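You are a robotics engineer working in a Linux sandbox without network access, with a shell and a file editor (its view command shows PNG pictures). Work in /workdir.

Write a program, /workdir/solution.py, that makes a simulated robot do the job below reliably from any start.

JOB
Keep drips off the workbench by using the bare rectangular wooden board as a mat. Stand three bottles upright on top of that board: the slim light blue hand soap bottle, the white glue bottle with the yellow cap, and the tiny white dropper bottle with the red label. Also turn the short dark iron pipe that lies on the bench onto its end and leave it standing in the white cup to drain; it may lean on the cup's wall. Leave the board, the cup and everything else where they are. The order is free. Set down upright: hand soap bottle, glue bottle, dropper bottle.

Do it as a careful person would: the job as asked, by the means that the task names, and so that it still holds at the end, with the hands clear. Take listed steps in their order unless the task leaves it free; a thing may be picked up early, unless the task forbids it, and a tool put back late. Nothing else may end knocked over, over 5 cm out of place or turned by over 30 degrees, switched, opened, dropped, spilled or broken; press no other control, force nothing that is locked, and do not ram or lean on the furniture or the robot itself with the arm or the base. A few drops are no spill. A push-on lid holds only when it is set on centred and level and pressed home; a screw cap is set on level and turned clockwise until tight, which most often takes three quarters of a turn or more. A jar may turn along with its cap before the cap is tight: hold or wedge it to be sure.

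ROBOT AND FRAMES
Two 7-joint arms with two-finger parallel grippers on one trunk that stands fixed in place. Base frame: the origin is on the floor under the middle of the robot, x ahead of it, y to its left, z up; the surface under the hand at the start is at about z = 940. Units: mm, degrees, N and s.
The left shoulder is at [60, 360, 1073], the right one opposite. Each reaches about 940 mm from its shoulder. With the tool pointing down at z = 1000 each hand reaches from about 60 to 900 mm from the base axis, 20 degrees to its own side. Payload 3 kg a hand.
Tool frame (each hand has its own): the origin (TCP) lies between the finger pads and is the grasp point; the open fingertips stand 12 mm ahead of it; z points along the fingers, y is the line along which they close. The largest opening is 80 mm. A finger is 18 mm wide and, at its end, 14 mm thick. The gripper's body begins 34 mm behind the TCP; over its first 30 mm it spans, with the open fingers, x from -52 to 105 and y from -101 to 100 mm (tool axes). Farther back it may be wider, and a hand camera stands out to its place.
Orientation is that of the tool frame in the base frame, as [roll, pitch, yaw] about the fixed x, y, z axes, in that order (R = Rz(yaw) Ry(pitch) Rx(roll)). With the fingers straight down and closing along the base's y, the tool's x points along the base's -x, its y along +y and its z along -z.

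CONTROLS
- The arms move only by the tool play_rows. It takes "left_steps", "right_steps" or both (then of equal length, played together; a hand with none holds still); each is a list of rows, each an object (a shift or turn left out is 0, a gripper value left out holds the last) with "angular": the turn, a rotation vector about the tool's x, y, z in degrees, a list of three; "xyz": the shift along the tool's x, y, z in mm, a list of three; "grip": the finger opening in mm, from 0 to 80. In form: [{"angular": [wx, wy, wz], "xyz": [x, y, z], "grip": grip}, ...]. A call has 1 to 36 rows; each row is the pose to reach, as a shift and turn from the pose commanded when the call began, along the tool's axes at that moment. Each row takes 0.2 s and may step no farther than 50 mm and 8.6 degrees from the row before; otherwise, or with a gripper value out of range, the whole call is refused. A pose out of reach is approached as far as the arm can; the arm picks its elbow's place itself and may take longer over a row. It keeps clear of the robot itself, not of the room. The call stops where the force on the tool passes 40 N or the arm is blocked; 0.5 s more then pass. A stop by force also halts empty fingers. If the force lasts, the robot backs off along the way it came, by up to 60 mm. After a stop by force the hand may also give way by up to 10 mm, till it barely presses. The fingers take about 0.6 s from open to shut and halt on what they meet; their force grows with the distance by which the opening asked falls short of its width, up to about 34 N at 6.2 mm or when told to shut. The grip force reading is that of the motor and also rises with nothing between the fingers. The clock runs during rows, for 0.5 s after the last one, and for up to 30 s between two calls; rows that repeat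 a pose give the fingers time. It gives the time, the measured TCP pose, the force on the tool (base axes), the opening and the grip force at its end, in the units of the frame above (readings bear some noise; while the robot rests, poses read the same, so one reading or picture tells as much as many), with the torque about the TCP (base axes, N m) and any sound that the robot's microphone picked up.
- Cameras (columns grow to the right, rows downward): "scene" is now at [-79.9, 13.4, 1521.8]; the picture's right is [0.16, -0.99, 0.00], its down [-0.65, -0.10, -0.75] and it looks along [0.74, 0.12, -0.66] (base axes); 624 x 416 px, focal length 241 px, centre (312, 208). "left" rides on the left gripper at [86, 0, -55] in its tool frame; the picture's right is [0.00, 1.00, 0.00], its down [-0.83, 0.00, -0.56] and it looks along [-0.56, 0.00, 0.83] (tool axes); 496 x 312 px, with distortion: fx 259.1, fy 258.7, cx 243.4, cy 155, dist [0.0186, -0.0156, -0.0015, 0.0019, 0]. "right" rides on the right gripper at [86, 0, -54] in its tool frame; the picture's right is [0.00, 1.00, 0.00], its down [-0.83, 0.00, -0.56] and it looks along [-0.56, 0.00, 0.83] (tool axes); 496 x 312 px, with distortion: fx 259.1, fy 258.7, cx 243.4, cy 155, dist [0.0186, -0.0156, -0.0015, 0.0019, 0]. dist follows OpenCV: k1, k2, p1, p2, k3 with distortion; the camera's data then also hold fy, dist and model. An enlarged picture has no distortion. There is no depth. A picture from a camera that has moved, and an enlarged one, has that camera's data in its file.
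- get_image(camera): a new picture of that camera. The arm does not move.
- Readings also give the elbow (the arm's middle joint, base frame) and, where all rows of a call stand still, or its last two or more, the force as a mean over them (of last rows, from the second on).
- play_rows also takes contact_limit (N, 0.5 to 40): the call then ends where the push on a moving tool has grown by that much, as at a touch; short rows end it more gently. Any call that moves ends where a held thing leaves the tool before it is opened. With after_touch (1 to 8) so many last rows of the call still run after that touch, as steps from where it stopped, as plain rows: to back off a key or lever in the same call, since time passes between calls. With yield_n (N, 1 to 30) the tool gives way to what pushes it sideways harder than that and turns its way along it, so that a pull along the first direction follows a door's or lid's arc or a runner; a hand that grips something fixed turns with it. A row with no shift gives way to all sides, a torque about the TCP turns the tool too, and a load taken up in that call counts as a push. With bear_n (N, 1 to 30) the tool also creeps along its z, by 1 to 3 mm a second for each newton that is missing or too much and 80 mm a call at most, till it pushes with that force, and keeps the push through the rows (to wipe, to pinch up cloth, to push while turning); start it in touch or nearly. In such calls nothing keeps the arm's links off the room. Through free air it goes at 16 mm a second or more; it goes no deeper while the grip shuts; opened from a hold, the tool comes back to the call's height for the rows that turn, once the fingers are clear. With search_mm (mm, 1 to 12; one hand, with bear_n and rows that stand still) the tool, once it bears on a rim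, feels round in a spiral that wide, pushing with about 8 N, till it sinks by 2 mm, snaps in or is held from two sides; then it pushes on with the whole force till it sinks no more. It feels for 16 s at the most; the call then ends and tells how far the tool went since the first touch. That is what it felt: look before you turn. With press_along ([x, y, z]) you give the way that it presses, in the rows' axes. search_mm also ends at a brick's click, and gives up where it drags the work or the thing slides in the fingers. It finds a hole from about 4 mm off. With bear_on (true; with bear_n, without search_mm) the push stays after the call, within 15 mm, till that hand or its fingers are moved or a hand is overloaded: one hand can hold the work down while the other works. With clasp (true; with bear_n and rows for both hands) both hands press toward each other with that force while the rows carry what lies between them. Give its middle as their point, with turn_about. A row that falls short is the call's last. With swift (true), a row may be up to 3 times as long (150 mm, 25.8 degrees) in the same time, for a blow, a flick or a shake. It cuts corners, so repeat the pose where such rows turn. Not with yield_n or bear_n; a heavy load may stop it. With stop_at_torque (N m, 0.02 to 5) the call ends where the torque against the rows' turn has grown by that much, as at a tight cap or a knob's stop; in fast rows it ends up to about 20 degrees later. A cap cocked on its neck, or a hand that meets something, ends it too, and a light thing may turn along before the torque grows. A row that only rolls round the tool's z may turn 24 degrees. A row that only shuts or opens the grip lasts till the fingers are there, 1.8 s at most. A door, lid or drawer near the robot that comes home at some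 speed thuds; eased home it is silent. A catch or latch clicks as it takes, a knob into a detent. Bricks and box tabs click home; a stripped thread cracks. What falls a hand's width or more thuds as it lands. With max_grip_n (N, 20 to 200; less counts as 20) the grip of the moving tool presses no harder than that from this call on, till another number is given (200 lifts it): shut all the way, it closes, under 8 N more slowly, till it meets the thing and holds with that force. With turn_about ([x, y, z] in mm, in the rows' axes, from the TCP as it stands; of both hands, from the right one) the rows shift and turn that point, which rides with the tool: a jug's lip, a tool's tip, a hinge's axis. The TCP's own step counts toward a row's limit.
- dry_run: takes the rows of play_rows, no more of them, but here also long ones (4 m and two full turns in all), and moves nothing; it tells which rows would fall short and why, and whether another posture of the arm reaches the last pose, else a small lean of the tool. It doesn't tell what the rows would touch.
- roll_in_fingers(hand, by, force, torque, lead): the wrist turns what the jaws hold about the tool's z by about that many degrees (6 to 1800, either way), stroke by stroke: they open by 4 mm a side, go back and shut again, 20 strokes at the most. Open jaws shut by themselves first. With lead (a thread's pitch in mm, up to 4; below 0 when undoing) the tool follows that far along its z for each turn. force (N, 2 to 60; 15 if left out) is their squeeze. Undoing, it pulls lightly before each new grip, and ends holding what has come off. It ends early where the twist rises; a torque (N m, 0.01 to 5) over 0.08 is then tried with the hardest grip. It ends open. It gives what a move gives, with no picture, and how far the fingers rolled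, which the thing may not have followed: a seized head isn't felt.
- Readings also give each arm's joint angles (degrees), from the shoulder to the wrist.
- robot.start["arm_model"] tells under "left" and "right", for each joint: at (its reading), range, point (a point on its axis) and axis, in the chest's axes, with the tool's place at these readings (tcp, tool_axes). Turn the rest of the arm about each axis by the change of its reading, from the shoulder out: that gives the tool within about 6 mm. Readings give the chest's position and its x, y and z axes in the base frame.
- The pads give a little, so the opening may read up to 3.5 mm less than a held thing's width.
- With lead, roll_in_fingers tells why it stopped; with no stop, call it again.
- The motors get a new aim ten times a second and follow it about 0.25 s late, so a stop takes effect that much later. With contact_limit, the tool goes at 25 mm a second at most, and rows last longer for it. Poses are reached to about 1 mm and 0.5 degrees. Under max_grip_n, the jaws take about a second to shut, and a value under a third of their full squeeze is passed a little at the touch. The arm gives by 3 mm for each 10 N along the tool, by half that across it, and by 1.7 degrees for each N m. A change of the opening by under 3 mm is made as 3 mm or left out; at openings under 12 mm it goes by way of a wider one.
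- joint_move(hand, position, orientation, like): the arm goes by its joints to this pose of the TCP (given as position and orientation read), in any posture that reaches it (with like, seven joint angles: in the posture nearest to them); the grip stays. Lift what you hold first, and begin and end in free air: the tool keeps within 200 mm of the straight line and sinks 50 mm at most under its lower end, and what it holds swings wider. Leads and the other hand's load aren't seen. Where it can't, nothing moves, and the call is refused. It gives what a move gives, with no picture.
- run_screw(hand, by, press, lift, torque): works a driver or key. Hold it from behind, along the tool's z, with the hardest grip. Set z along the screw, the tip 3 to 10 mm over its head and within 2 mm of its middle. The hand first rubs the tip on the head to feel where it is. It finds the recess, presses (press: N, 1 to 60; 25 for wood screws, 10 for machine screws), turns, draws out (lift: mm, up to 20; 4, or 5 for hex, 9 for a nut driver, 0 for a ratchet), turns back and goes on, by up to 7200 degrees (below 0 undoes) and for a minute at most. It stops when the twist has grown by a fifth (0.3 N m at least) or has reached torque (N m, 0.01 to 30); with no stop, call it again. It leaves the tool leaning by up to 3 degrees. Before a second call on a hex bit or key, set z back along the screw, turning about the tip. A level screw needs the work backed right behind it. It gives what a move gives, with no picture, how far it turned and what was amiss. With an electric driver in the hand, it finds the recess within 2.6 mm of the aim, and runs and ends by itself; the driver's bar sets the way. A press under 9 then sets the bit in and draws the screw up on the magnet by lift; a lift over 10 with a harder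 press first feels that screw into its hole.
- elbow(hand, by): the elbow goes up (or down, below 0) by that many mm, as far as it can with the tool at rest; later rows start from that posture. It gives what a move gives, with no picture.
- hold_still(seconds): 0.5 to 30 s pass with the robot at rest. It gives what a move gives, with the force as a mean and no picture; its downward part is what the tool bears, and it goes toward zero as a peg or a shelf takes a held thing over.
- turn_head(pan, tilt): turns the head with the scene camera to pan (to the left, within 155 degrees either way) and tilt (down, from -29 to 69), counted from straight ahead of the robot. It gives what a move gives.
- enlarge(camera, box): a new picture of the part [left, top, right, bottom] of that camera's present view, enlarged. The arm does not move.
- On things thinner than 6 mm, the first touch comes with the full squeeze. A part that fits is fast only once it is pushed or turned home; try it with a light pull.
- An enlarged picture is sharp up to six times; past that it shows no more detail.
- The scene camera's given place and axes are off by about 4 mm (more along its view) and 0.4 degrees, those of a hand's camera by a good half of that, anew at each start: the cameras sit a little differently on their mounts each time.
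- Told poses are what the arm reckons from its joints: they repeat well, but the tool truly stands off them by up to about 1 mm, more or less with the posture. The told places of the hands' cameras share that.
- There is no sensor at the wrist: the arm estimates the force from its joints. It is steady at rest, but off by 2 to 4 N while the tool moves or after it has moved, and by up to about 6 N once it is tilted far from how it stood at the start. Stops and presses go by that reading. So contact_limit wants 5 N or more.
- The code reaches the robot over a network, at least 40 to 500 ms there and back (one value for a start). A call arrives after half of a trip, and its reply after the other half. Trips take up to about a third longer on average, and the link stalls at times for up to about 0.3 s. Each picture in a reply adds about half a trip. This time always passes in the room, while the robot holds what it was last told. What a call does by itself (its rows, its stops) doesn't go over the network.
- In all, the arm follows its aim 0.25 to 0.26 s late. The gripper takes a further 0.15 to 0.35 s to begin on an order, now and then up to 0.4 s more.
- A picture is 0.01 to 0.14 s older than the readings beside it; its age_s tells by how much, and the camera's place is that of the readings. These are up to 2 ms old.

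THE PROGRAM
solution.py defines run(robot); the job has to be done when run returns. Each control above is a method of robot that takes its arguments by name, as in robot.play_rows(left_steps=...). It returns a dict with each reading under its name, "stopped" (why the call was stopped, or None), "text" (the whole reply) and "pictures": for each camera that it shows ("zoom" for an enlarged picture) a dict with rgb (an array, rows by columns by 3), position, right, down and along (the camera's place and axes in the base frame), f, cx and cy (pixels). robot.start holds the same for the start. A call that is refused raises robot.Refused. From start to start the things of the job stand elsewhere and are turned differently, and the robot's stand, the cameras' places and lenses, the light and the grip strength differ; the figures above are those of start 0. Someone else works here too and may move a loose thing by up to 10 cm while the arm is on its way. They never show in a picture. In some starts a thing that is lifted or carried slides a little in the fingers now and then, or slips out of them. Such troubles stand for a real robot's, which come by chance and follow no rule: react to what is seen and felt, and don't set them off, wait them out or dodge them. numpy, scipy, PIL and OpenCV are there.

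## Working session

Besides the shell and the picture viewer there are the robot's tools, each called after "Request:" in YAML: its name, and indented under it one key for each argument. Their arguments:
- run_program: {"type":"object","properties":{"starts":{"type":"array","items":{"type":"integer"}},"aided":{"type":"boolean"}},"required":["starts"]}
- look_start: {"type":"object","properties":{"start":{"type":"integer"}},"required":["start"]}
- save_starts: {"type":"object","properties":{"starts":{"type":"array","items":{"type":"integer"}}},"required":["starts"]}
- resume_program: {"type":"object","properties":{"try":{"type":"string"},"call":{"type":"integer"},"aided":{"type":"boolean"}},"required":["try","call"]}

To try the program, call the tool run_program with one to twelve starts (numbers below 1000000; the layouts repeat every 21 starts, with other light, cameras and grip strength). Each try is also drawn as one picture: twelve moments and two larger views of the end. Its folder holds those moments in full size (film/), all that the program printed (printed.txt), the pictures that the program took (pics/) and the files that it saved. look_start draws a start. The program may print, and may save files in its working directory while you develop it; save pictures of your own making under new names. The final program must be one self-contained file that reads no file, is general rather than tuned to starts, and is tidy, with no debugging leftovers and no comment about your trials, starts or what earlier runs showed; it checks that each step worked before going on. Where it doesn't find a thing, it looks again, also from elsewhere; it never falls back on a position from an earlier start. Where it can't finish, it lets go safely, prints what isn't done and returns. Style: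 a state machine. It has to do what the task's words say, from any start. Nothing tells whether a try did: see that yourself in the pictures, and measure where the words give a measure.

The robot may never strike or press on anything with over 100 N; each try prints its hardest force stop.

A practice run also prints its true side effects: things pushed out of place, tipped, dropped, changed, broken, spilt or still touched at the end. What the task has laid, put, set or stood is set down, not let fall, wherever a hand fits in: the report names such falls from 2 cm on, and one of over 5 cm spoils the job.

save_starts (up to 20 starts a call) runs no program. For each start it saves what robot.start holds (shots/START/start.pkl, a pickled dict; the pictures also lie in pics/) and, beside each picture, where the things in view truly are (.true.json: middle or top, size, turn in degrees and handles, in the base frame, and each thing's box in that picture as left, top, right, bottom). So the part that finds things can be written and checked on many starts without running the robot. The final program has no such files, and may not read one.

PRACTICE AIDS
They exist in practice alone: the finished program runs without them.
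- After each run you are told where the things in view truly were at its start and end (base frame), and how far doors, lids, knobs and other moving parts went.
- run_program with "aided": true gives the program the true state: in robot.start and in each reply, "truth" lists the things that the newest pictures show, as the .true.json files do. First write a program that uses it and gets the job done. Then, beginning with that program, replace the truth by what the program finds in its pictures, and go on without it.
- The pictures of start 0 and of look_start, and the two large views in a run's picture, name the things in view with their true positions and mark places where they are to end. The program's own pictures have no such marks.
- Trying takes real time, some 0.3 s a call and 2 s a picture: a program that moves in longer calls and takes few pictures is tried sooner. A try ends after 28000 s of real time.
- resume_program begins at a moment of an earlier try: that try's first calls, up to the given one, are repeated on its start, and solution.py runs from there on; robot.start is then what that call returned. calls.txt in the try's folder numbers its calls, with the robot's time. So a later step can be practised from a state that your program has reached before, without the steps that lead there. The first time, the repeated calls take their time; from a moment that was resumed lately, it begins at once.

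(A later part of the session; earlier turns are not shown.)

```bash
cd /workdir; c(){ cut -c1-150 | sed 's/  */ /g; s/stopped in row/STOP/; s/(.*hand): the//'; }; awk '/PLAN iron cup/{f=1} f&&/^carry/{g=1} g{print} g&&/^withdraw/{exit}' runs/011_start25/log.txt | c; echo; awk '/PLAN hand board/{f=1} f&&/^take/{g=1} g{print} g&&/^withdraw/{exit}' runs/011_start34/log.txt | c; echo;  awk '/PLAN iron end/{f=1} f&&/^approach/{g=1} g{print} g&&/^survey/{exit}' runs/011_start22/log.txt | c; echo; tail -32 runs/011_start33/log.txt | c
```

```text
carry 198
 199 324.7 r 5 [ 627. 159.1 1055.3 0.2 10. ] w 25.0 F [0.4, 2.1, -3.5] gap [25.] 
 in hand: off [ 6.7 -0.1 26.5] tilt 90 
 201 326.1 r 2 [ 627.2 158.9 1054.9 0.2 10. ] w 25.0 F [1.0, 2.8, -2.9] gap [25.] 
 in hand: off [ 6. 0.1 27.3] tilt 90 
 203 334.4 r 36 [ 715.3 -342.4 1135.7 -0.2 9.9] w 25.0 F [0.6, -0.8, -2.3] gap [25.] 
 in hand: off [ 6. -0.6 27.1] tilt 90 
 205 336.8 r 7 [ 658.9 -402.6 1175.5 0.2 10.1] w 25.0 F [0.5, 0.7, -3.1] gap [25.] 
 in hand: off [ 6.9 -0.4 27.7] tilt 90 
 207 338.2 r 2 [ 658.2 -402.6 1154.4 0.1 9.9] w 25.0 F [1.7, 1.1, -3.2] gap [25.] 
 in hand: off [ 6.8 -0.4 26.6] tilt 90 
inspect 208
lower 209
 210 345.2 r 36 [ 658.5 -402.4 1082. 0.2 9.9] w 0.0 F [0.7, -0.1, -0.4] gap [25.] STOP 30  held thing left the tool
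 SETBACK lower the iron pipe is not in the fingers
recover 210
withdraw 210

take 292
 293 465.4 l 15 [ 733.8 258.7 1105.3 -0. 9.7] w 49.0 F [-0.4, -1.1, -0.8] gap [25.] 
 294 467.4 l 2 [ 733.8 258.7 1105.4 -0. 9.7] w 21.4 F [-0.4, -1.2, -0.8] gap [25.] 
carry 294
 295 469.1 l 5 [ 734. 258.6 1139.2 -0. 9.7] w 20.7 F [0.2, 0.4, -2.2] gap [25.] 
 in hand: off [0.3 0.4 4.2] tilt 0 
 297 470.4 l 2 [ 734.1 258.9 1139.2 0. 10.1] w 20.7 F [0.5, 1.3, -1.9] gap [25.] 
 in hand: off [-0. 0.1 4.3] tilt 0 
 299 472.1 l 29 [ 725.5 208.4 1172.7 0.1 10.1] w 0.0 F [-0.4, -0.8, -2.1] gap [25.] STOP 5  held thing left the tool;
 in hand: off [ 6.6 19.6 67.6] tilt 0 
 SETBACK carry STOP 5  held thing left the tool; the commanded pose is now the 
recover 300
withdraw 300

approach 56
 57 76.9 l 2 [ 480.7 430. 1309.9 -0. 5. ] w 49.0 F [0.6, -1.1, -1.5] gap [25.] 
 58 78.0 l 2 [ 480.7 430. 1309.9 -0. 5. ] w 49.0 F [0.6, -1.1, -1.5] gap [25.] 
 59 82.2 l 18 [ 657.3 229. 1220.1 -62.2 -14.6] w 49.0 F [-0.6, -0.4, -0.5] gap [25.] 
 61 85.1 l 10 [ 790.8 170.3 1079.8 -95.5 -25.3] w 49.0 F [1.2, -2.0, -0.5] gap [25.] 
 MOVED iron pipe nipple [797.0, 234.0, 953.0] -> [797.0, 183.0, 953.0] yaw 84.0 85.0 tilt 18 in approach
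 63 86.5 l 3 [ 791.2 170.2 1021. -95.5 -24.9] w 49.0 F [1.2, -1.8, -1.3] gap [25.] 
 MOVED iron pipe nipple [797.0, 183.0, 953.0] -> [797.0, 178.0, 953.0] yaw 85.0 85.0 tilt 22 in approach
align 64
 SETBACK align the iron pipe is not where it was
recover 65
withdraw 65
 66 89.3 l 3 [ 790.6 169.8 1081.8 -95.5 -24.8] w 49.0 F [0.0, -1.9, 0.1] gap [25.] 
 67 93.5 l 18 [ 562.3 308.7 1221.3 -33.1 -5.2] w 49.0 F [-0.3, 0.4, -1.2] gap [25.] 
 68 96.2 l 10 [ 479.3 429.7 1310.5 0.3 4.8] w 49.0 F [0.9, -1.2, -0.4] gap [25.] 
 69 97.2 l 2 [ 480.9 429.6 1310. -0.2 5.2] w 49.0 F [0.9, -1.1, -0.2] gap [25.] 
 70 98.8 l 2 [ 480.9 429.7 1309.9 -0.2 5.2] w 80.1 F [0.7, -1.0, -0.2] gap [25.] 
survey 70

 in hand: off [-0.4 0.1 -0.8] tilt 48 
 284 465.8 r 16 [ 282.4 275.3 1071.5 90. 64.8] w 25.5 F [-0.2, -0.4, -1.2] gap [25.] 
 in hand: off [-0.6 -0.6 0. ] tilt 90 
 286 467.2 r 2 [ 281.2 275.4 1065.3 90.1 65.3] w 25.5 F [-0.2, -2.1, -1.0] gap [25.] 
 in hand: off [-0.5 -0.8 -0.4] tilt 90 
inspect 287
lower 288
 289 472.4 r 21 [ 282.7 276. 1024.1 89.9 64.8] w 25.5 F [-0.1, 0.3, 0.8] gap [25.] STOP 19  force on the tool change
 290 473.7 r 4 [ 282.8 276. 1024.1 90. 64.8] w 25.5 F [-0.1, -0.7, 1.1] gap [25.] STOP 3  force on the tool changed
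release 290
 291 475.2 r 2 [ 282.8 276. 1024.1 89.9 64.9] w 49.3 F [-0.2, -1.1, 1.4] gap [25.] 
 in hand: off [-0.6 -0.2 -0.9] tilt 90 
withdraw 292
 293 477.4 r 6 [ 282.4 212.8 1053.4 90. 64.9] w 49.3 F [-1.3, 0.5, -0.8] gap [25.] 
 294 481.2 r 8 [ 283. 211.8 1314.2 89.9 64.8] w 49.3 F [0.7, 0.1, 0.4] gap [25.] 
 295 485.9 r 20 [ 318.3 -126.4 1312. 42.9 33.4] w 49.3 F [-0.3, -1.1, 1.9] gap [25.] 
 296 490.2 r 18 [ 348.1 -429.9 1314.9 -0.4 5. ] w 49.3 F [-0.5, 1.7, -0.4] gap [25.] 
 297 491.3 r 2 [ 350.1 -429.4 1309.6 0.1 5. ] w 49.3 F [0.1, 0.9, 1.5] gap [25.] 
 298 492.8 r 2 [ 350.1 -429.5 1309.7 0.1 5. ] w 80.0 F [0.2, 0.9, 1.5] gap [25.] 
survey 298
 SETBACK survey the left hand fell short
recover 299
survey 299
 SETBACK survey the left hand fell short
recover 300
survey 300
 SETBACK survey the left hand fell short
recover 301
survey 301
 SETBACK survey the right hand fell short
recover 302
finish 302
```

View /workdir/runs/011_start33/film.png

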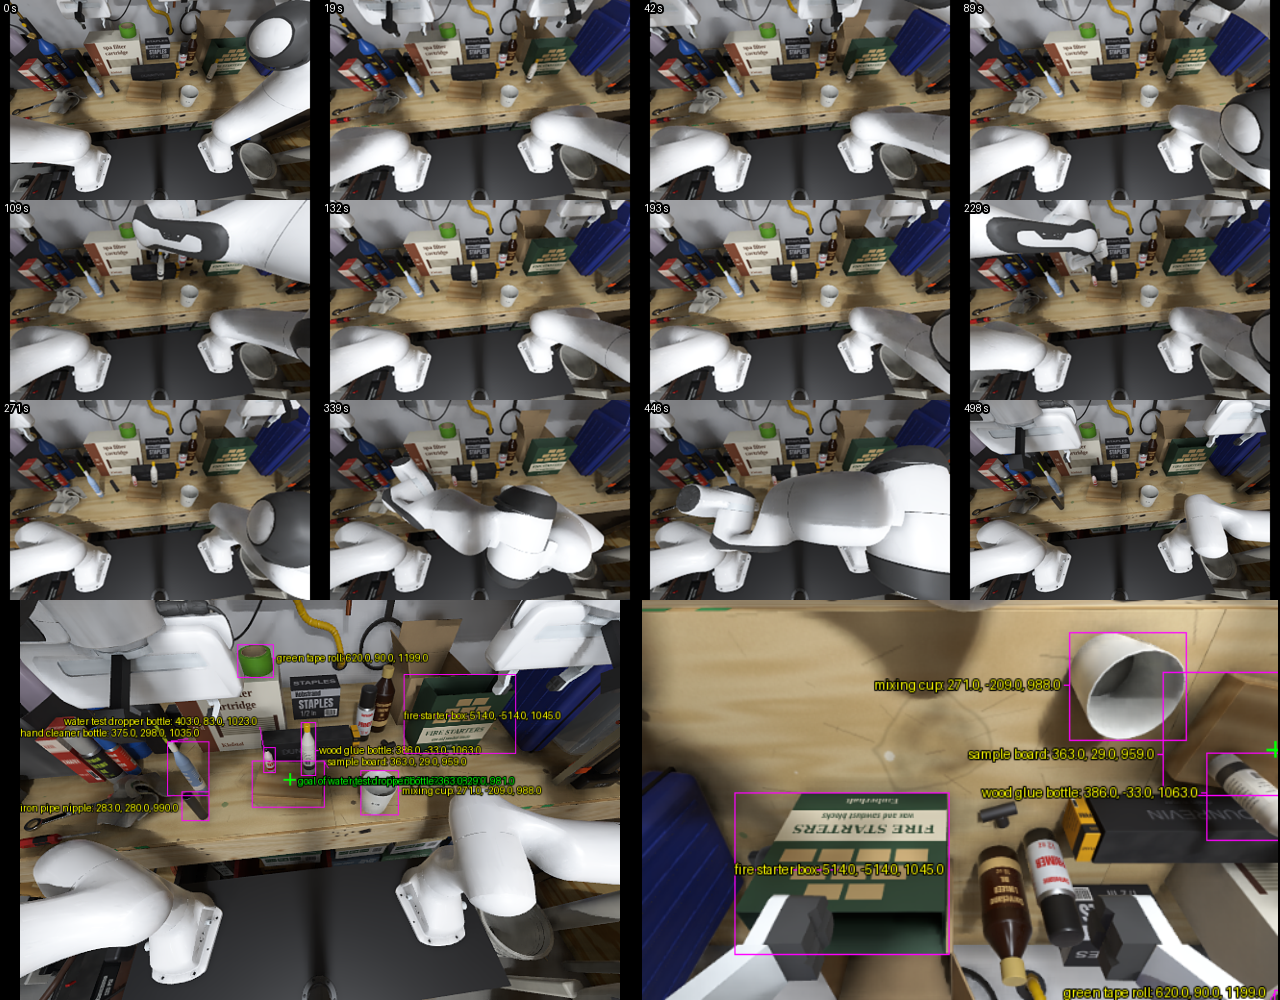

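```bash
cd /workdir; ls; ls src dev runs; wc -l src/*
```

```text
cache
dev
pics
runs
shots
solution.py
src
start0
dev:
base.py
brief.py
build.sh
caltest.py
colstat.py
crops.py
data.py
edge.py
findtest.py
fuse0.py
geo.py
looktest.py
m1.png
m2.png
maps.py
mont.py
offline.py
par.sh
plantest.py
pool.py
poolstat.py
spy.py
stereo0.py
summ.py
survey_only.py
sv.py
t1.py
t2.py
t3.py
t4.py
t5.py
t6.py

runs:
003_start0
004_start0
005_start0
005_start1
005_start12
005_start4
006_start0
007_start0
007_start1
007_start10
007_start2
007_start3
007_start4
007_start5
007_start6
007_start7
007_start8
007_start9
008_start11
008_start12
008_start13
008_start14
008_start15
008_start16
008_start17
008_start18
008_start19
008_start20
009_start12
009_start17
009_start18
009_start2
009_start20
010_start0
010_start4
011_start22
011_start25
011_start33
011_start34

src:
a_core.py
b_stereo.py
c_find.py
d_plan.py
e_rig.py
f_job.py
  296 src/a_core.py
  205 src/b_stereo.py
  241 src/c_find.py
  361 src/d_plan.py
   91 src/e_rig.py
  233 src/f_job.py
 1427 total
```

```bash
cd /workdir; cat src/a_core.py src/b_stereo.py
```

```text
"""Stands three bottles on the wooden board and the iron pipe in the cup.

Units are mm, degrees and N, in the robot's base frame. A tool pose is the
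vector (x, y, z, yaw, tilt): the jaws always close along a level line, and
tilt turns the fingers about that line, away from the hand camera.
"""
import copy
import functools
import itertools
from dataclasses import dataclass, field

import cv2
import numpy as np
from scipy import ndimage
from scipy.spatial.transform import Rotation

BENCH_Z = 940.0
UP = np.array([0.0, 0.0, 1.0])
HANDS = ("left", "right")
SIDE = {"left": 1, "right": -1}
OTHER = {"left": "right", "right": "left"}


# ------------------------------------------------------------------ geometry

def unit(v):
    return v / np.maximum(np.linalg.norm(v, axis=-1, keepdims=True), 1e-9)


def heading(yaw):
    a = np.radians(yaw)
    return np.stack([np.cos(a), np.sin(a), np.zeros_like(a)], -1)


def azimuth(v):
    return np.degrees(np.arctan2(v[..., 1], v[..., 0]))


def grid(*axes):
    """All combinations of the values, one a row."""
    return np.stack(np.meshgrid(*axes, indexing="ij"), -1).reshape(-1, len(axes)).astype(float)


def tool_axes(poses):
    ahead = heading(poses[..., 3])
    tilt = np.radians(poses[..., 4:5])
    x = -ahead * np.cos(tilt) - UP * np.sin(tilt)
    z = ahead * np.sin(tilt) - UP * np.cos(tilt)
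    return np.stack([x, np.cross(z, x), z], -1)


def to_base(poses, points):
    return poses[..., None, :3] + points @ np.swapaxes(tool_axes(poses), -1, -2)


def shifted(poses, by):
    out = np.array(poses, float)
    out[..., :3] += by
    return out


def backed(poses, distance):
    """The poses drawn back along the fingers."""
    return shifted(poses, -distance * tool_axes(poses)[..., 2])


def sampled(path, step, turn):
    """Poses along the path, at most step mm and turn degrees apart."""
    out = [path[0]]
    for a, b in zip(path, path[1:]):
        d = b - a
        n = int(np.ceil(max(np.linalg.norm(d[:3]) / step, np.linalg.norm(d[3:]) / turn, 1)))
        out += [a + d * k / n for k in range(1, n + 1)]
    return np.array(out)


def box_points(x, y, z, step=12.0):
    """Points on the faces of a box given by its three ranges."""
    ranges = np.sort(np.array([x, y, z], float))
    points = grid(*[np.linspace(lo, hi, int(np.ceil((hi - lo) / step)) + 1) for lo, hi in ranges])
    return points[((points == ranges[:, 0]) | (points == ranges[:, 1])).any(1)]


# -------------------------------------------------------------------- things

@dataclass(frozen=True)
class Shape:
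    """A body of revolution: its radius and its colours from the foot up."""
    name: str
    heights: tuple
    radii: tuple
    bands: tuple
    hollow: bool = False

    @property
    def length(self):
        return self.heights[-1]

    @property
    def radius(self):
        return max(self.radii)

    @property
    def shares(self):
        """How much each band counts in telling the shape."""
        roots = np.sqrt([high - low for low, high, _ in self.bands])
        return roots / roots.sum()

    def radius_at(self, height):
        return np.interp(height, self.heights, self.radii)


SOAP = Shape("hand soap bottle", (0, 130, 169, 170, 190), (17, 17, 6.3, 7.5, 7.5),
             ((0, 24, "blue"), (24, 43, "white"), (43, 169, "blue"), (169, 190, "white")))
GLUE = Shape("glue bottle", (0, 112, 149, 150, 170), (18, 18, 6.5, 8.3, 8.3),
             ((0, 20, "white"), (20, 37, "grey"), (37, 150, "white"), (150, 170, "yellow")))
DROPPER = Shape("dropper bottle", (0, 60, 79, 80, 90), (12, 12, 4.5, 5.3, 5.3),
                ((0, 10, "white"), (10, 19, "red"), (19, 80, "white"), (80, 90, "black")))
PIPE = Shape("iron pipe", (0, 100), (12.6, 12.6), ((0, 50, "black"), (50, 100, "black")))
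CUP = Shape("cup", (0, 95), (37, 45), ((0, 48, "white"), (48, 95, "white")), hollow=True)
BOTTLES = (DROPPER, GLUE, SOAP)
CUP_FLOOR = 4.0


@dataclass
class Thing:
    """A shape at a place: the middle of its foot and the way to its top."""
    shape: Shape
    foot: np.ndarray
    axis: np.ndarray = field(default_factory=UP.copy)

    @property
    def upright(self):
        return self.axis[2] > 0.9

    @property
    def middle(self):
        return self.at(self.shape.length / 2)

    def at(self, height):
        return self.foot + np.multiply.outer(height, self.axis)

    def reversed(self):
        return Thing(self.shape, self.at(self.shape.length), -self.axis)

    def turned(self, degrees):
        """The thing turned about the vertical through its middle."""
        axis = Rotation.from_euler("z", degrees, degrees=True).apply(self.axis)
        return Thing(self.shape, self.middle - axis * self.shape.length / 2, axis)

    def in_tool(self, pose):
        axes = tool_axes(pose)
        return Thing(self.shape, (self.foot - pose[:3]) @ axes, self.axis @ axes)

    def in_base(self, pose):
        axes = tool_axes(pose)
        return Thing(self.shape, pose[:3] + axes @ self.foot, axes @ self.axis)

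    def points(self, below=0.0):
        """Points on the surface, with the foot drawn out by below."""
        a = unit(np.cross(self.axis, [0.6, 0.8, 0.1]))
        ring = heading(np.arange(0, 360, 45.0))[:, :2] @ np.array([a, np.cross(self.axis, a)])
        heights = np.linspace(-below, self.shape.length, int(self.shape.length / 12) + 2)
        radii = self.shape.radius_at(heights)
        return (self.at(heights)[:, None] + radii[:, None, None] * ring).reshape(-1, 3)

    def distance(self, points):
        offset = points - self.foot
        height = offset @ self.axis
        radial = np.sqrt(np.maximum(np.einsum("...i,...i", offset, offset) - height ** 2, 0))
        sideways = radial - self.shape.radius_at(height)
        if self.shape.hollow:
            sideways = np.abs(sideways + 1) - 1
        endways = np.maximum(-height, height - self.shape.length)
        return np.hypot(np.maximum(sideways, 0), np.maximum(endways, 0))


@dataclass
class Board:
    centre: np.ndarray
    yaw: float
    HALF = np.array([100.0, 70.0])
    TOP = BENCH_Z + 38.0

    @property
    def axes(self):
        return heading(np.array([self.yaw, self.yaw + 90.0]))[:, :2]

    @property
    def middle(self):
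        return np.append(self.centre, self.TOP)

    def on_top(self, local):
        xy = self.centre + local @ self.axes
        return np.concatenate([xy, np.full(xy.shape[:-1] + (1,), self.TOP)], -1)

    def inset(self, points):
        """How far the points lie within the outline, seen from above."""
        return (self.HALF - np.abs((points[..., :2] - self.centre) @ self.axes.T)).min(-1)

    def distance(self, points):
        return np.hypot(np.maximum(-self.inset(points), 0), np.maximum(points[..., 2] - self.TOP, 0))


# ------------------------------------------------------------ the robot's body

HAND_BOXES = (
    ((-20, 20), (-102, 102), (-110, -34)),
    ((-52, -30), (-17, 17), (-82, -45)),
    ((74, 107), (-15, 15), (-82, -49)),
    ((28, 74), (-8, 8), (-94, -72)),
    ((-20, 20), (-104, 88), (-145, -110)),
)
HAND_POINTS = np.concatenate([box_points(*box, step=14.0) for box in HAND_BOXES])


# A finger from its tip back: z, half its width, and its inner and outer faces from the pad.
FINGER = ((12, 9, 0, 13), (3, 9, 0, 14), (-6, 9, 0, 14), (-14, 10, 11, 20), (-23, 11, 16, 26), (-34, 11, 12, 26))


def finger_points(opening, side):
    return np.array([(x, side * (opening / 2 + y), z) for z, half, inner, outer in FINGER
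                     for x in (-half, 0, half) for y in (inner, outer)], float)


def hand_points(opening):
    return np.concatenate([HAND_POINTS, finger_points(opening, 1), finger_points(opening, -1)])


def turn_matrices(axis, degrees):
    k = np.cross(np.eye(3), axis)
    a = np.radians(degrees)[:, None, None]
    return np.eye(3) + np.sin(a) * k + (1 - np.cos(a)) * (k @ k)


class ArmModel:
    """Kinematics of one arm: how easy a pose is, and where the links then are."""

    def __init__(self, hand, start):
        model = start["arm_model"][hand]
        chest = np.array(start["chest position"], float)
        self.side = SIDE[hand]
        self.rest = np.array(model["at"], float)
        self.limits = np.array(model["range"], float)
        self.points = np.array(model["point"], float) + chest
        self.axes = unit(np.array(model["axis"], float))
        self.tcp = np.array(model["tcp"], float) + chest
        self.tool = np.array(model["tool_axes"], float).T
        self.shoulder = self.points[0]

    def forward(self, joints):
        rotation = np.tile(np.eye(3), (len(joints), 1, 1))
        shift = np.zeros((len(joints), 3))
        points, axes = [], []
        for point, axis, change in zip(self.points, self.axes, (joints - self.rest).T):
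            points.append(rotation @ point + shift)
            axes.append(rotation @ axis)
            rotation = rotation @ turn_matrices(axis, change)
            shift = points[-1] - rotation @ point
        return rotation @ self.tcp + shift, rotation @ self.tool, np.stack(points, 1), np.stack(axes, 1)

    def solve(self, poses):
        """Joint angles near the resting posture, and what they miss the poses by."""
        goal_axes = tool_axes(poses)
        swing = azimuth(poses[:, :3] - self.shoulder) - azimuth(self.tcp - self.shoulder)
        joints = np.tile(self.rest, (len(poses), 1))
        joints[:, 0] += swing * self.axes[0, 2]
        joints[:, 6] += (poses[:, 3] - swing) * self.axes[6, 2]
        for _ in range(30):
            tcp, axes, joint_points, joint_axes = self.forward(joints)
            turn = Rotation.from_matrix(goal_axes @ np.swapaxes(axes, 1, 2)).as_rotvec()
            error = np.concatenate([(poses[:, :3] - tcp) / 300, turn], 1)
            jacobian = np.concatenate([np.cross(joint_axes, tcp[:, None] - joint_points) / 300, joint_axes], 2)
            normal = np.swapaxes(jacobian, 1, 2) @ jacobian + 0.002 * np.eye(6)
            step = np.degrees((jacobian @ np.linalg.solve(normal, error[..., None]))[..., 0])
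            step /= np.maximum(np.abs(step).max(1, keepdims=True) / 15, 1)
            joints = np.clip(joints + step, self.limits[:, 0], self.limits[:, 1])
        return joints, 300 * np.linalg.norm(error, axis=1)

    def strain(self, joints, miss):
        """A cost that grows toward the joints' limits and the stretched arm."""
        spare = np.minimum(joints - self.limits[:, 0], self.limits[:, 1] - joints)
        cost = (np.maximum(1 - spare / 20, 0) ** 2).sum(1) * 6 + np.maximum(1 - (joints[:, 3] - 25) / 25, 0) ** 2 * 2
        cost += ((joints[:, [2, 4]] / 90) ** 2).sum(1)
        return np.where(miss < 3, cost, np.inf)

    def links(self, joints):
        """Balls (centres, radii) that cover the arm from the shoulder to the flange."""
        tcp, axes, points, _ = self.forward(joints)
        elbow, wrist = points[:, 3], points[:, 4]
        balls = [(tcp - back * axes[..., 2], radius) for back, radius in ((135, 48), (175, 50), (215, 55), (250, 48))]
        balls += [(wrist + share * (elbow - wrist), 72) for share in np.linspace(0, 1, 6)]
        balls += [(elbow + share * (self.shoulder - elbow), 75) for share in (0.33, 0.67)]
        return np.stack([centre for centre, _ in balls], 1), np.array([radius for _, radius in balls], float)


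# ------------------------------------------------------- pictures and heights

CELL = 4.0
LEVELS = 75


class View:
    """An undistorted picture with its camera's place, and where the robot hides the scene."""

    def __init__(self, camera, picture):
        self.camera = camera
        self.rgb = picture["rgb"]
        self.size = self.rgb.shape[1::-1]
        self.lens = np.array([[picture["f"], 0, picture["cx"] - 0.5],
                              [0, picture.get("fy", picture["f"]), picture["cy"] - 0.5], [0, 0, 1]])
        if picture.get("dist") is not None:
            maps = cv2.initUndistortRectifyMap(self.lens, np.array(picture["dist"], float), None, self.lens, self.size, cv2.CV_32FC1)
            self.rgb = cv2.remap(self.rgb, *maps, cv2.INTER_CUBIC, borderMode=cv2.BORDER_REPLICATE)
        self.told = np.array([picture[key] for key in ("position", "right", "down", "along")], float)
        self.mount(np.zeros(6))
        self.open = np.ones(self.rgb.shape[:2], np.uint8)
        self.surface = np.zeros(self.open.shape, np.float32)
        self.tones, self.colours = None, {}

    def mount(self, error):
        """Corrects the camera's told place by a shift and a turn in its own axes."""
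        self.place = self.told[0] + error[:3] @ self.told[1:]
        self.matrix = self.lens @ Rotation.from_rotvec(error[3:], degrees=True).as_matrix() @ self.told[1:]

    def sample(self, images, points):
        """What the images hold at a table of points, channel upon channel; zero outside them."""
        pixels = self.project(points)[0].astype(np.float32)
        return np.dstack([cv2.remap(image, pixels, None, cv2.INTER_LINEAR) for image in images])

    def project(self, points):
        """Pixels and depths of the points."""
        q = (points - self.place) @ self.matrix.T
        return q[..., :2] / np.maximum(q[..., 2:], 1.0), q[..., 2]

    def level(self, z):
        """The homography from (x, y) at height z into the picture."""
        return self.matrix @ np.array([[1, 0, -self.place[0]], [0, 1, -self.place[1]], [0, 0, z - self.place[2]]])

    def outline(self, points, pad):
        """The mask of the points' hull, grown by pad pixels."""
        mask = np.zeros_like(self.open)
        pixels, depth = self.project(points)
        if (depth > 10).sum() > 2:
            hull = cv2.convexHull(np.rint(pixels[depth > 10]).astype(np.int32))
            cv2.fillConvexPoly(mask, hull, 1)
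            cv2.polylines(mask, [hull], True, 1, 2 * pad + 1)
        return mask > 0

    def hide(self, points, pad=5):
        self.open[self.outline(points, pad)] = 0


def match_features(view):
    """Texture, lightness and hue as bytes; hidden pixels are zero."""
    rgb = cv2.GaussianBlur(view.rgb.astype(np.float32), (0, 0), 0.7) + 10
    light = np.log(rgb.mean(-1))
    detail = light - cv2.GaussianBlur(light, (0, 0), 2.5)
    detail /= np.sqrt(cv2.GaussianBlur(detail ** 2, (0, 0), 3) + 0.015 ** 2)
    red, green, blue = np.moveaxis(cv2.GaussianBlur(np.log(rgb), (0, 0), 0.7), -1, 0)
    light -= np.median(light[view.open > 0])
    features = np.clip(128 + np.dstack([22 * detail, 50 * light, 200 * (red - green), 160 * (green - blue)]), 30, 255)
    return features.astype(np.uint8) * view.open[..., None]


def mounting_error(views, front):
    """The error of one camera's mount that makes its views of the bench's grain agree best."""
    middle = np.mean([view.place[1] for view in views])
    points = grid(front + np.arange(60, 420, 3.0), middle + np.arange(-330, 330, 3.0), [BENCH_Z]).reshape(120, 220, 3)
    textures = [match_features(view)[..., 0].astype(np.float32) for view in views]
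    seen = np.array([view.sample([cv2.erode(view.open, np.ones((19, 19)), borderValue=0)], points)[..., 0] for view in views])
    count = np.maximum(seen.sum(0), 1)
    usual = np.array([2.5, 2.5, 2.5, 0.25, 0.25, 0.25])

    def differences(error, images):
        for view in views:
            view.mount(error * usual)
        samples = np.array([view.sample([image], points)[..., 0] for view, image in zip(views, images)])
        return (samples - (samples * seen).sum(0) / count) * seen

    error = np.zeros(6)
    for blur in np.repeat([1.6, 1.0, 0.6], 5):
        images = [cv2.GaussianBlur(texture, (0, 0), blur) for texture in textures]
        residual = differences(error, images)
        spread = cv2.blur((residual ** 2).sum(0) / np.maximum(count - 1, 1), (7, 7))
        flat = (count >= 4) & (spread < np.median(spread[count >= 4]))
        slopes = np.array([(differences(error + step, images) - differences(error - step, images))[:, flat].ravel() / 0.4
                           for step in 0.2 * np.eye(6)])
        prior = 20 * spread[flat].mean()
        error -= np.linalg.solve(slopes @ slopes.T + prior * np.eye(6), slopes @ residual[:, flat].ravel() + prior * error)
    return error * usual


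def smoothed_costs(costs, light, step=10, jump=90):
    """Semi-global matching along rows and columns; jumps are cheap at edges."""
    total = np.zeros(costs.shape, np.int16)
    for order in ((0, 1, 2), (1, 0, 2)):
        lines, shades = np.ascontiguousarray(costs.transpose(order)), light.transpose(order[:2])
        summed = np.zeros(lines.shape, np.int16)
        for way in (1, -1):
            previous, shade = np.zeros(lines.shape[1:], np.int16), shades[::way][0]
            for i in range(len(lines))[::way]:
                penalty = (2 * step + jump / (1 + np.abs(shades[i] - shade) / 2.5)).astype(np.int16)
                best, beside = np.minimum(previous, penalty[:, None]), previous + step
                np.minimum(best[:, 1:], beside[:, :-1], out=best[:, 1:])
                np.minimum(best[:, :-1], beside[:, 1:], out=best[:, :-1])
                best += lines[i]
                summed[i] += best
                previous, shade = best - best.min(1, keepdims=True), shades[i]
        total += summed.transpose(order)
    return total


def sweep(view, neighbours, features):
    """The height of the surface seen at each pixel, or zero where no match is found."""
    low, high = 1 / (view.place[2] - BENCH_Z + 20), 1 / (view.place[2] - BENCH_Z - 280)
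    heights = view.place[2] - 1 / (low + (high - low) * np.linspace(0, 1, 96) ** 1.5)
    own = features[view]
    cap, channels = np.full_like(own, 25), np.ones((1, 4), np.float32)
    costs = []
    for z in heights:
        best = second = np.full_like(view.open, 45)
        for other in neighbours:
            warp = other.level(z) @ np.linalg.inv(view.level(z))
            seen = cv2.warpPerspective(features[other], warp, view.size, flags=cv2.INTER_LINEAR | cv2.WARP_INVERSE_MAP)
            cost = cv2.transform(cv2.min(cv2.absdiff(seen, own), cap), channels)
            cost[seen[..., 0] < 25] = 45
            cost = cv2.blur(cost, (3, 3))
            best, second = cv2.min(best, cost), cv2.min(second, cv2.max(best, cost))
        costs.append(cv2.addWeighted(best, 0.5, second, 0.5, 0) * view.open)
    costs = np.ascontiguousarray(np.moveaxis(np.array(costs), 0, -1))
    total = smoothed_costs(costs, own[..., 1].astype(np.float32))
    index = total.argmin(-1).clip(1, len(heights) - 2)[..., None]
    below, at, above = (np.take_along_axis(total, index + k, -1)[..., 0].astype(np.float32) for k in (-1, 0, 1))
    exact = index[..., 0] + np.clip((below - above) / (2 * np.maximum(below + above - 2 * at, 1)), -1, 1)
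    matched = cv2.blur(np.take_along_axis(costs, index, -1)[..., 0], (5, 5)) <= 32
    return (np.interp(exact, np.arange(len(heights)), heights) * matched * view.open).astype(np.float32)


def measure_surfaces(views):
    """Gives each view of one camera its surface heights, levelled on the bench."""
    features = {view: match_features(view) for view in views}
    for view in views:
        nearest = sorted(views, key=lambda other: np.linalg.norm(other.place - view.place))
        view.surface = sweep(view, nearest[1:5], features)
    error = np.median(np.concatenate([v.surface[np.abs(v.surface - BENCH_Z) < 10] for v in views])) - BENCH_Z
    for view in views:
        view.surface[view.surface > 0] -= error


@dataclass
class HeightMap:
    origin: np.ndarray
    heights: np.ndarray

    def cells(self, points):
        index = np.rint((points[..., :2] - self.origin) / CELL).astype(int)
        index = np.clip(index, 0, np.array(self.heights.shape) - 1)
        return index[..., 0], index[..., 1]

    def places(self):
        return self.origin + CELL * np.moveaxis(np.indices(self.heights.shape), 0, -1)

    def sample(self, view, image, z):
        """What the image shows of each cell at height z."""
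        to_xy = np.array([[0, CELL, self.origin[0]], [CELL, 0, self.origin[1]], [0, 0, 1]])
        return cv2.warpPerspective(image, view.level(z) @ to_xy, self.heights.shape[::-1],
                                   flags=cv2.INTER_NEAREST | cv2.WARP_INVERSE_MAP)

    def fuse(self, views, leave_out=()):
        """Sets each column to the height that best parts the votes for solid and for empty."""
        votes = np.zeros((LEVELS + 1,) + self.heights.shape, np.float32)
        for view in views:
            surface = view.surface.copy()
            for thing in leave_out:
                surface[view.outline(thing.points(), 7)] = 0
            for level in range(LEVELS):
                z = BENCH_Z + CELL * (level + 0.5)
                seen = self.sample(view, surface, z)
                votes[level + 1] += np.select([seen == 0, seen < z - 2, seen < z + 14], [0, -1, 1], 0.08)
        self.heights = (BENCH_Z + CELL * np.cumsum(votes, 0).argmax(0)).astype(np.float32)

    def front_edge(self, views):
        """The x from which on several views saw the bare bench."""
        bare = sum(np.abs(self.sample(view, view.surface, BENCH_Z) - BENCH_Z) < 6 for view in views) >= 3
        share = ndimage.minimum_filter1d(bare[:, np.abs(self.places()[0, :, 1]) < 300].mean(1), 5, origin=-2)
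        return self.origin[0] + CELL * np.argmax(share > 0.5)


def rough_front(view):
    """Where the band of bare wood begins, seen by the head camera."""
    xs, ys = np.arange(0, 1100, 5.0), np.arange(-300, 300, 5.0)
    pixels, _ = view.project(grid(xs, ys, [BENCH_Z]).reshape(len(xs), len(ys), 3))
    rgb = cv2.remap(cv2.GaussianBlur(view.rgb, (0, 0), 1), pixels.astype(np.float32), None, cv2.INTER_LINEAR) + 4.0
    warm, yellow = np.log(rgb[..., 0] / rgb[..., 1]), np.log(rgb[..., 1] / rgb[..., 2])
    wood = (warm > 0) & (warm < 0.42) & (yellow > 0.12) & (yellow < 0.75) & (rgb.max(-1) > 50)
    summed = np.r_[0, np.cumsum(wood.mean(1))]
    i = np.arange(20, len(xs) - 30)
    return xs[i[np.argmax((summed[i + 30] - summed[i]) / 30 - (summed[i] - summed[i - 20]) / 20)]]
```

```bash
cd /workdir; cat src/c_find.py
```

```text
# ------------------------------------------------------------- finding things

# Tones are the logarithms of lightness, of red over green and of green over blue.
WOOD_TONE = np.array([0.0, 0.11, 0.26], np.float32)
TONE_BLUR = np.array([0.3, 0.05, 0.08], np.float32)
COLOURS = {
    "white": ((-0.45, -0.06, -0.10), (9, 0.16, 0.17)),
    "grey": ((-9, -0.06, -0.10), (-0.15, 0.14, 0.19)),
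    "black": ((-9, -0.08, -0.14), (-0.25, 0.15, 0.20)),
    "blue": ((-0.6, -0.32, -0.40), (9, -0.01, -0.02)),
    "red": ((-1.0, 0.19, -0.15), (9, 9, 0.25)),
    "yellow": ((-0.6, 0.02, 0.60), (9, 0.35, 9)),
}


def tones(view):
    rgb = cv2.GaussianBlur(view.rgb.astype(np.float32), (0, 0), 0.6) + 10
    return np.log(np.dstack([rgb.mean(-1), rgb[..., 0] / rgb[..., 1], rgb[..., 1] / rgb[..., 2]]))


def colour_cast(views):
    """How one camera tints the bench's wood."""
    return np.median(np.concatenate([tones(v)[np.abs(v.surface - BENCH_Z) < 5] for v in views]), 0) - WOOD_TONE


def sort_colours(view, cast):
    """Gives the view a map for each colour, with the light measured on the wood nearby."""
    tone = tones(view) - cast
    wood = np.float32((np.abs(tone - WOOD_TONE)[..., 1:] < TONE_BLUR[1:] * 1.4).all(-1) & (view.open > 0))
    light = np.percentile(tone[wood > 0, 0], 60) if wood.mean() > 0.02 else 0
    near, count = (cv2.GaussianBlur(image, (0, 0), 14) for image in (tone[..., 0] * wood, wood))
    view.tones = tone / TONE_BLUR
    tone[..., 0] -= (near + 0.05 * light) / (count + 0.05)
    for name, (low, high) in COLOURS.items():
        within = (np.minimum(tone - np.float32(low), np.float32(high) - tone) / TONE_BLUR).min(-1)
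        view.colours[name] = np.dstack([np.clip(within + 0.5, 0, 1), view.open, view.surface])


@functools.cache
def probes(shape, gap):
    """For each band, rows of points: well inside the outline, just inside it and just outside it.

    Their coordinates are: along the axis, toward the camera, sideways, and toward the rim in the outline.
    """
    bands = []
    for low, high, colour in shape.bands:
        points = []
        for height, side in grid(np.linspace(low, high, max(4, int((high - low) / 14)))[1:-1], (-1, 1)):
            radius = shape.radius_at(height)
            across = (radius / 4, max(radius - gap, radius / 3), radius + gap)
            points.append([(height, np.sqrt(max(radius ** 2 - x ** 2, 0)), side * x, 0) for x in across])
        for end, way in ((0, -1), (shape.length, 1)):
            for cos, sin, _ in heading(np.array([-55.0, -20, 20, 55])) if end in (low, high) else ():
                outs = 0.7 * gap * np.array([-1.3, -1, 1])
                points.append([(end + way * out, 0, radius * sin, -way * radius * cos)
                               for out, radius in zip(outs, shape.radius_at(end) + outs)])
        bands.append((colour, np.array(points, np.float32).swapaxes(0, 1)))
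    return bands


def evidence(shape, feet, axes, views, gap):
    """For each band and place: how like the shape it looks, how much was seen, and how solid the stereo found it.

    A band must have its colour, end at an edge and not go on beyond it.
    """
    bands = probes(shape, gap)
    sums = np.zeros((len(bands), 6, len(feet)))
    for view in views:
        sight = unit(view.place - feet - axes * shape.length / 2)
        side = np.cross(axes, sight)
        front = np.cross(unit(side), axes)
        basis = np.stack([axes, front, unit(side), front * np.sign((axes * sight).sum(1, keepdims=True))], 1)
        for total, (colour, local) in zip(sums, bands):
            points = feet[:, None] + local.reshape(-1, 4) @ basis
            samples = view.sample((view.colours[colour], view.tones), points)
            shown, seen, surface, *tone = samples.T.reshape(6, 3, -1, len(feet))
            ahead = surface - points[..., 2].T.reshape(surface.shape)
            weight = ((seen > 0.99) & (ahead < 25)).all(0) * np.linalg.norm(side, axis=1)
            contrast = np.minimum(np.sqrt(sum((part[1] - part[2]) ** 2 for part in tone)) / 2, 1)
            parts = (1, shown[:2].mean(0), contrast, shown[2], surface[0] > 0, np.abs(ahead[0]) < 10)
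            total += [(part * weight).mean(0) for part in parts]
    seen, inside, edge, beyond, measured, solid = sums.swapaxes(0, 1)
    prior = 0.03 * len(views)
    inside, edge, beyond = ((part + prior * usual) / (seen + prior) for part, usual in ((inside, 0.25), (edge, 0.3), (beyond, 0.25)))
    return (0.02 + inside) * (0.02 + edge) * (1 - 0.9 * beyond) ** 2, seen, (solid + prior / 2) / (measured + prior)


def likeness(shape, feet, axes, views, gap):
    """From 0 to 1, how well a survey shows all of the shape at each of the places."""
    looks, _, solid = evidence(shape, feet, axes, views, gap)
    return np.exp(shape.shares @ np.log(looks)) * np.sqrt(shape.shares @ solid)


def placed(shape, middles, yaws, lying):
    """Feet and axes of the shape with these middles."""
    axes = heading(yaws) if lying else np.tile(UP, (len(middles), 1))
    return middles - axes * shape.length / 2, axes


def refined(thing, views, reach):
    """The likeness and the thing at its best fit within reach of where it is thought to be."""
    shape, lying = thing.shape, not thing.upright
    best = np.r_[thing.middle, azimuth(thing.axis)]
    steps = np.linspace(-1, 1, 5)
    for gap, span in ((4.0, reach), (2.5, reach / 3), (2.0, reach / 8)):
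        trials = best + span * grid(steps, steps, [0], steps if lying else [0])
        best = trials[likeness(shape, *placed(shape, trials[:, :3], trials[:, 3], lying), views, gap).argmax()]
    feet, axes = placed(shape, best[None, :3], best[None, 3], lying)
    return likeness(shape, feet, axes, views, 4.0)[0], Thing(shape, feet[0], axes[0])


def sightings(shape, lying, views, relief, front, board):
    """The few places within reach where the bench looks most like the shape, each with its likeness."""
    xy = relief.places()
    ground = np.where(board.inset(xy) > 0, Board.TOP, BENCH_Z)
    extent = 2 * shape.radius if lying else shape.length
    rise = (ndimage.maximum_filter(relief.heights, int(2.5 * shape.radius / CELL)) - ground) / extent
    possible = (rise > 0.2) & (relief.heights < ground + extent + 30) & (np.indices(ground.shape).sum(0) % 2 == 0)
    possible &= (xy[..., 0] > front) & (xy[..., 0] < front + 460) & (np.abs(xy[..., 1]) < 620)
    colour = max(shape.bands, key=lambda band: band[1] - band[0])[2]
    votes = np.zeros((3,) + ground.shape)
    for view, z in itertools.product(views, (BENCH_Z, Board.TOP)):
        votes += np.moveaxis(relief.sample(view, view.colours[colour], z + extent / 2), -1, 0) * (ground == z)
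    middles = np.dstack([xy, ground + extent / 2])[possible & (votes[1] > 1) & (shape.hollow | (votes[0] > 0.2 * votes[1]))]
    if not len(middles):
        return []
    yaws = np.arange(0, 180 if shape is PIPE else 360, 15.0) if lying else np.zeros(1)
    scores = np.array([likeness(shape, *placed(shape, middles, np.full(len(middles), yaw), lying), views[::1 + lying], 5.0)
                       for yaw in yaws])
    found = []
    for _ in range(3):
        turn, index = np.unravel_index(scores.argmax(), scores.shape)
        feet, axes = placed(shape, middles[[index]], yaws[[turn]], lying)
        found.append(refined(Thing(shape, feet[0], axes[0]), views, 6))
        scores[:, np.linalg.norm(middles - middles[index], axis=1) < 40] = -1
    return found


def holds_pipe(cup, views):
    """Whether something in the cup's mouth is as dark as the pipe's bore from all sides."""
    mouth = grid(np.arange(-36, 37, 3), np.arange(-36, 37, 3), (92, 98, 103))
    mouth = cup.foot + mouth[np.hypot(mouth[:, 0], mouth[:, 1]) < 36]
    rim = cup.at(CUP.length) + CUP.radius * heading(np.arange(0, 360, 5.0))
    shades = []
    for view in views:
        _, seen, surface, light = view.sample((view.colours["black"], view.tones), np.concatenate([rim, mouth])[None])[0, :, :4].T
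        if (seen > 0.99).all() and np.percentile(surface, 90) < BENCH_Z + 130:
            shades.append(TONE_BLUR[0] * (light[len(rim):] - np.percentile(light[:len(rim)], 75)))
    return bool(shades) and np.mean(shades, 0).min() < -1.75


def best_fit(shape, feet, axes, changes, view, gap):
    """Which of the places one close view bears out best, and how well; a change of place costs a little."""
    looks, seen, _ = evidence(shape, feet, axes, [view], gap)
    scores = shape.shares @ (looks * seen) / (shape.shares @ seen + 0.02) * (1 - changes / 150)
    return scores.argmax(), scores.max()


def seen_close(thing, view, across):
    """The thing as one close view shows it, shifted only across the view; None if it is not there."""
    shape, lying, along = thing.shape, not thing.upright, np.cross(across, UP)

    def best_of(trials, gap):
        middles = thing.middle + trials[:, :2] @ np.array([across, along])
        feet, axes = placed(shape, middles, azimuth(thing.axis) + trials[:, 2], lying)
        index, score = best_fit(shape, feet, axes, np.hypot(*trials.T[:2]), view, gap)
        return score, trials[index], Thing(shape, feet[index] - trials[index, 1] * along, axes[index])

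    score, rough, _ = best_of(grid(np.arange(-42, 43, 3), np.arange(-42, 43, 3), [0]), 3.5)
    if score < 0.35 or np.linalg.norm(rough) > 13:
        return None
    turns = np.arange(-6, 7, 1.5) if lying else [0]
    return best_of(rough + grid(np.arange(-3, 3.1, 0.5), (-2, 0, 2), turns), 1.8)[2]


def find_board(relief):
    """The rectangle at the board's height with lower ground round it, or None."""
    top = np.clip(1.5 - np.abs(relief.heights - Board.TOP) / 6, 0, 1)
    low = np.clip((Board.TOP - 4 - relief.heights) / 12, 0, 1)
    around = CELL * (np.moveaxis(np.indices((71, 71)), 0, -1) - 35)
    best, found = 0.35, None
    for yaw in np.arange(0, 180, 1.5):
        inset = Board(np.zeros(2), yaw).inset(around)
        inside, outside = inset > 0, (inset <= 0) & (inset > -16)
        fit = cv2.filter2D(top, -1, inside / inside.sum()) ** 2 * cv2.filter2D(low, -1, outside / outside.sum())
        if fit.max() > best:
            best, found = fit.max(), Board(relief.places().reshape(-1, 2)[fit.argmax()], yaw)
    return found


def clutter_map(relief, views, front, board, things):
    """The heights of all that is no part of the job."""
    clutter = HeightMap(relief.origin, relief.heights)
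    clutter.fuse(views, leave_out=things)
    xy, heights = clutter.places(), clutter.heights
    heights[xy[..., 0] < front + 10] = BENCH_Z
    heights[(board.inset(xy) > -12) & (heights < Board.TOP + 14)] = BENCH_Z
    for thing in things:
        for height in np.linspace(0, thing.shape.length, 12):
            heights[np.linalg.norm(xy - thing.at(height)[:2], axis=-1) < thing.shape.radius + 4] = BENCH_Z
    heights = ndimage.grey_opening(heights, (2, 2))
    # The backs of tall things are hidden: take them to be nearly as high as their fronts.
    tall = np.where(heights > BENCH_Z + 130, ndimage.grey_opening(heights, (3, 9)), BENCH_Z)
    fall = 0.3 * xy[..., 0]
    clutter.heights = np.maximum(heights, np.maximum.accumulate(tall + fall) - fall)
    return clutter


def find_things(views, relief, front, board, expected):
    """The job's things by their shapes; a sighting counts for more where the thing is expected."""
    things = {}
    for shape in (CUP, SOAP, GLUE, DROPPER, PIPE):
        found = [sighting for lying in (False, True)[:2 - shape.hollow]
                 for sighting in sightings(shape, lying, views, relief, front, board)]
        if shape in expected:
            score, thing = refined(expected[shape], views, 9)
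            found.append((1.3 * score, thing))
        found = [(score / (0.4 if shape is PIPE else 0.2 if thing.upright else 0.3), thing) for score, thing in found
                 if all(other.distance(thing.middle) > 8 and not encloses(other, thing) for other in things.values())]
        score, thing = max(found, key=lambda sighting: sighting[0], default=(0, None))
        if score > 1:
            things[shape] = thing
    if PIPE not in things and CUP in things and holds_pipe(things[CUP], views):
        things[PIPE] = Thing(PIPE, things[CUP].at(CUP_FLOOR))
    return things


def encloses(cup, thing):
    return cup.shape is CUP and np.linalg.norm((thing.middle - cup.foot)[:2]) < CUP.radius


def read_bench(views, near, expected):
    """The world as a survey shows it, or None without the board."""
    relief = HeightMap(np.array([near, -700.0]), np.zeros((170, 350), np.float32))
    relief.fuse(views)
    front, board = relief.front_edge(views), find_board(relief)
    if board is None:
        return None
    things = find_things(views, relief, front, board, expected)
    return World(clutter_map(relief, views, front, board, things.values()), front, board, things)
```

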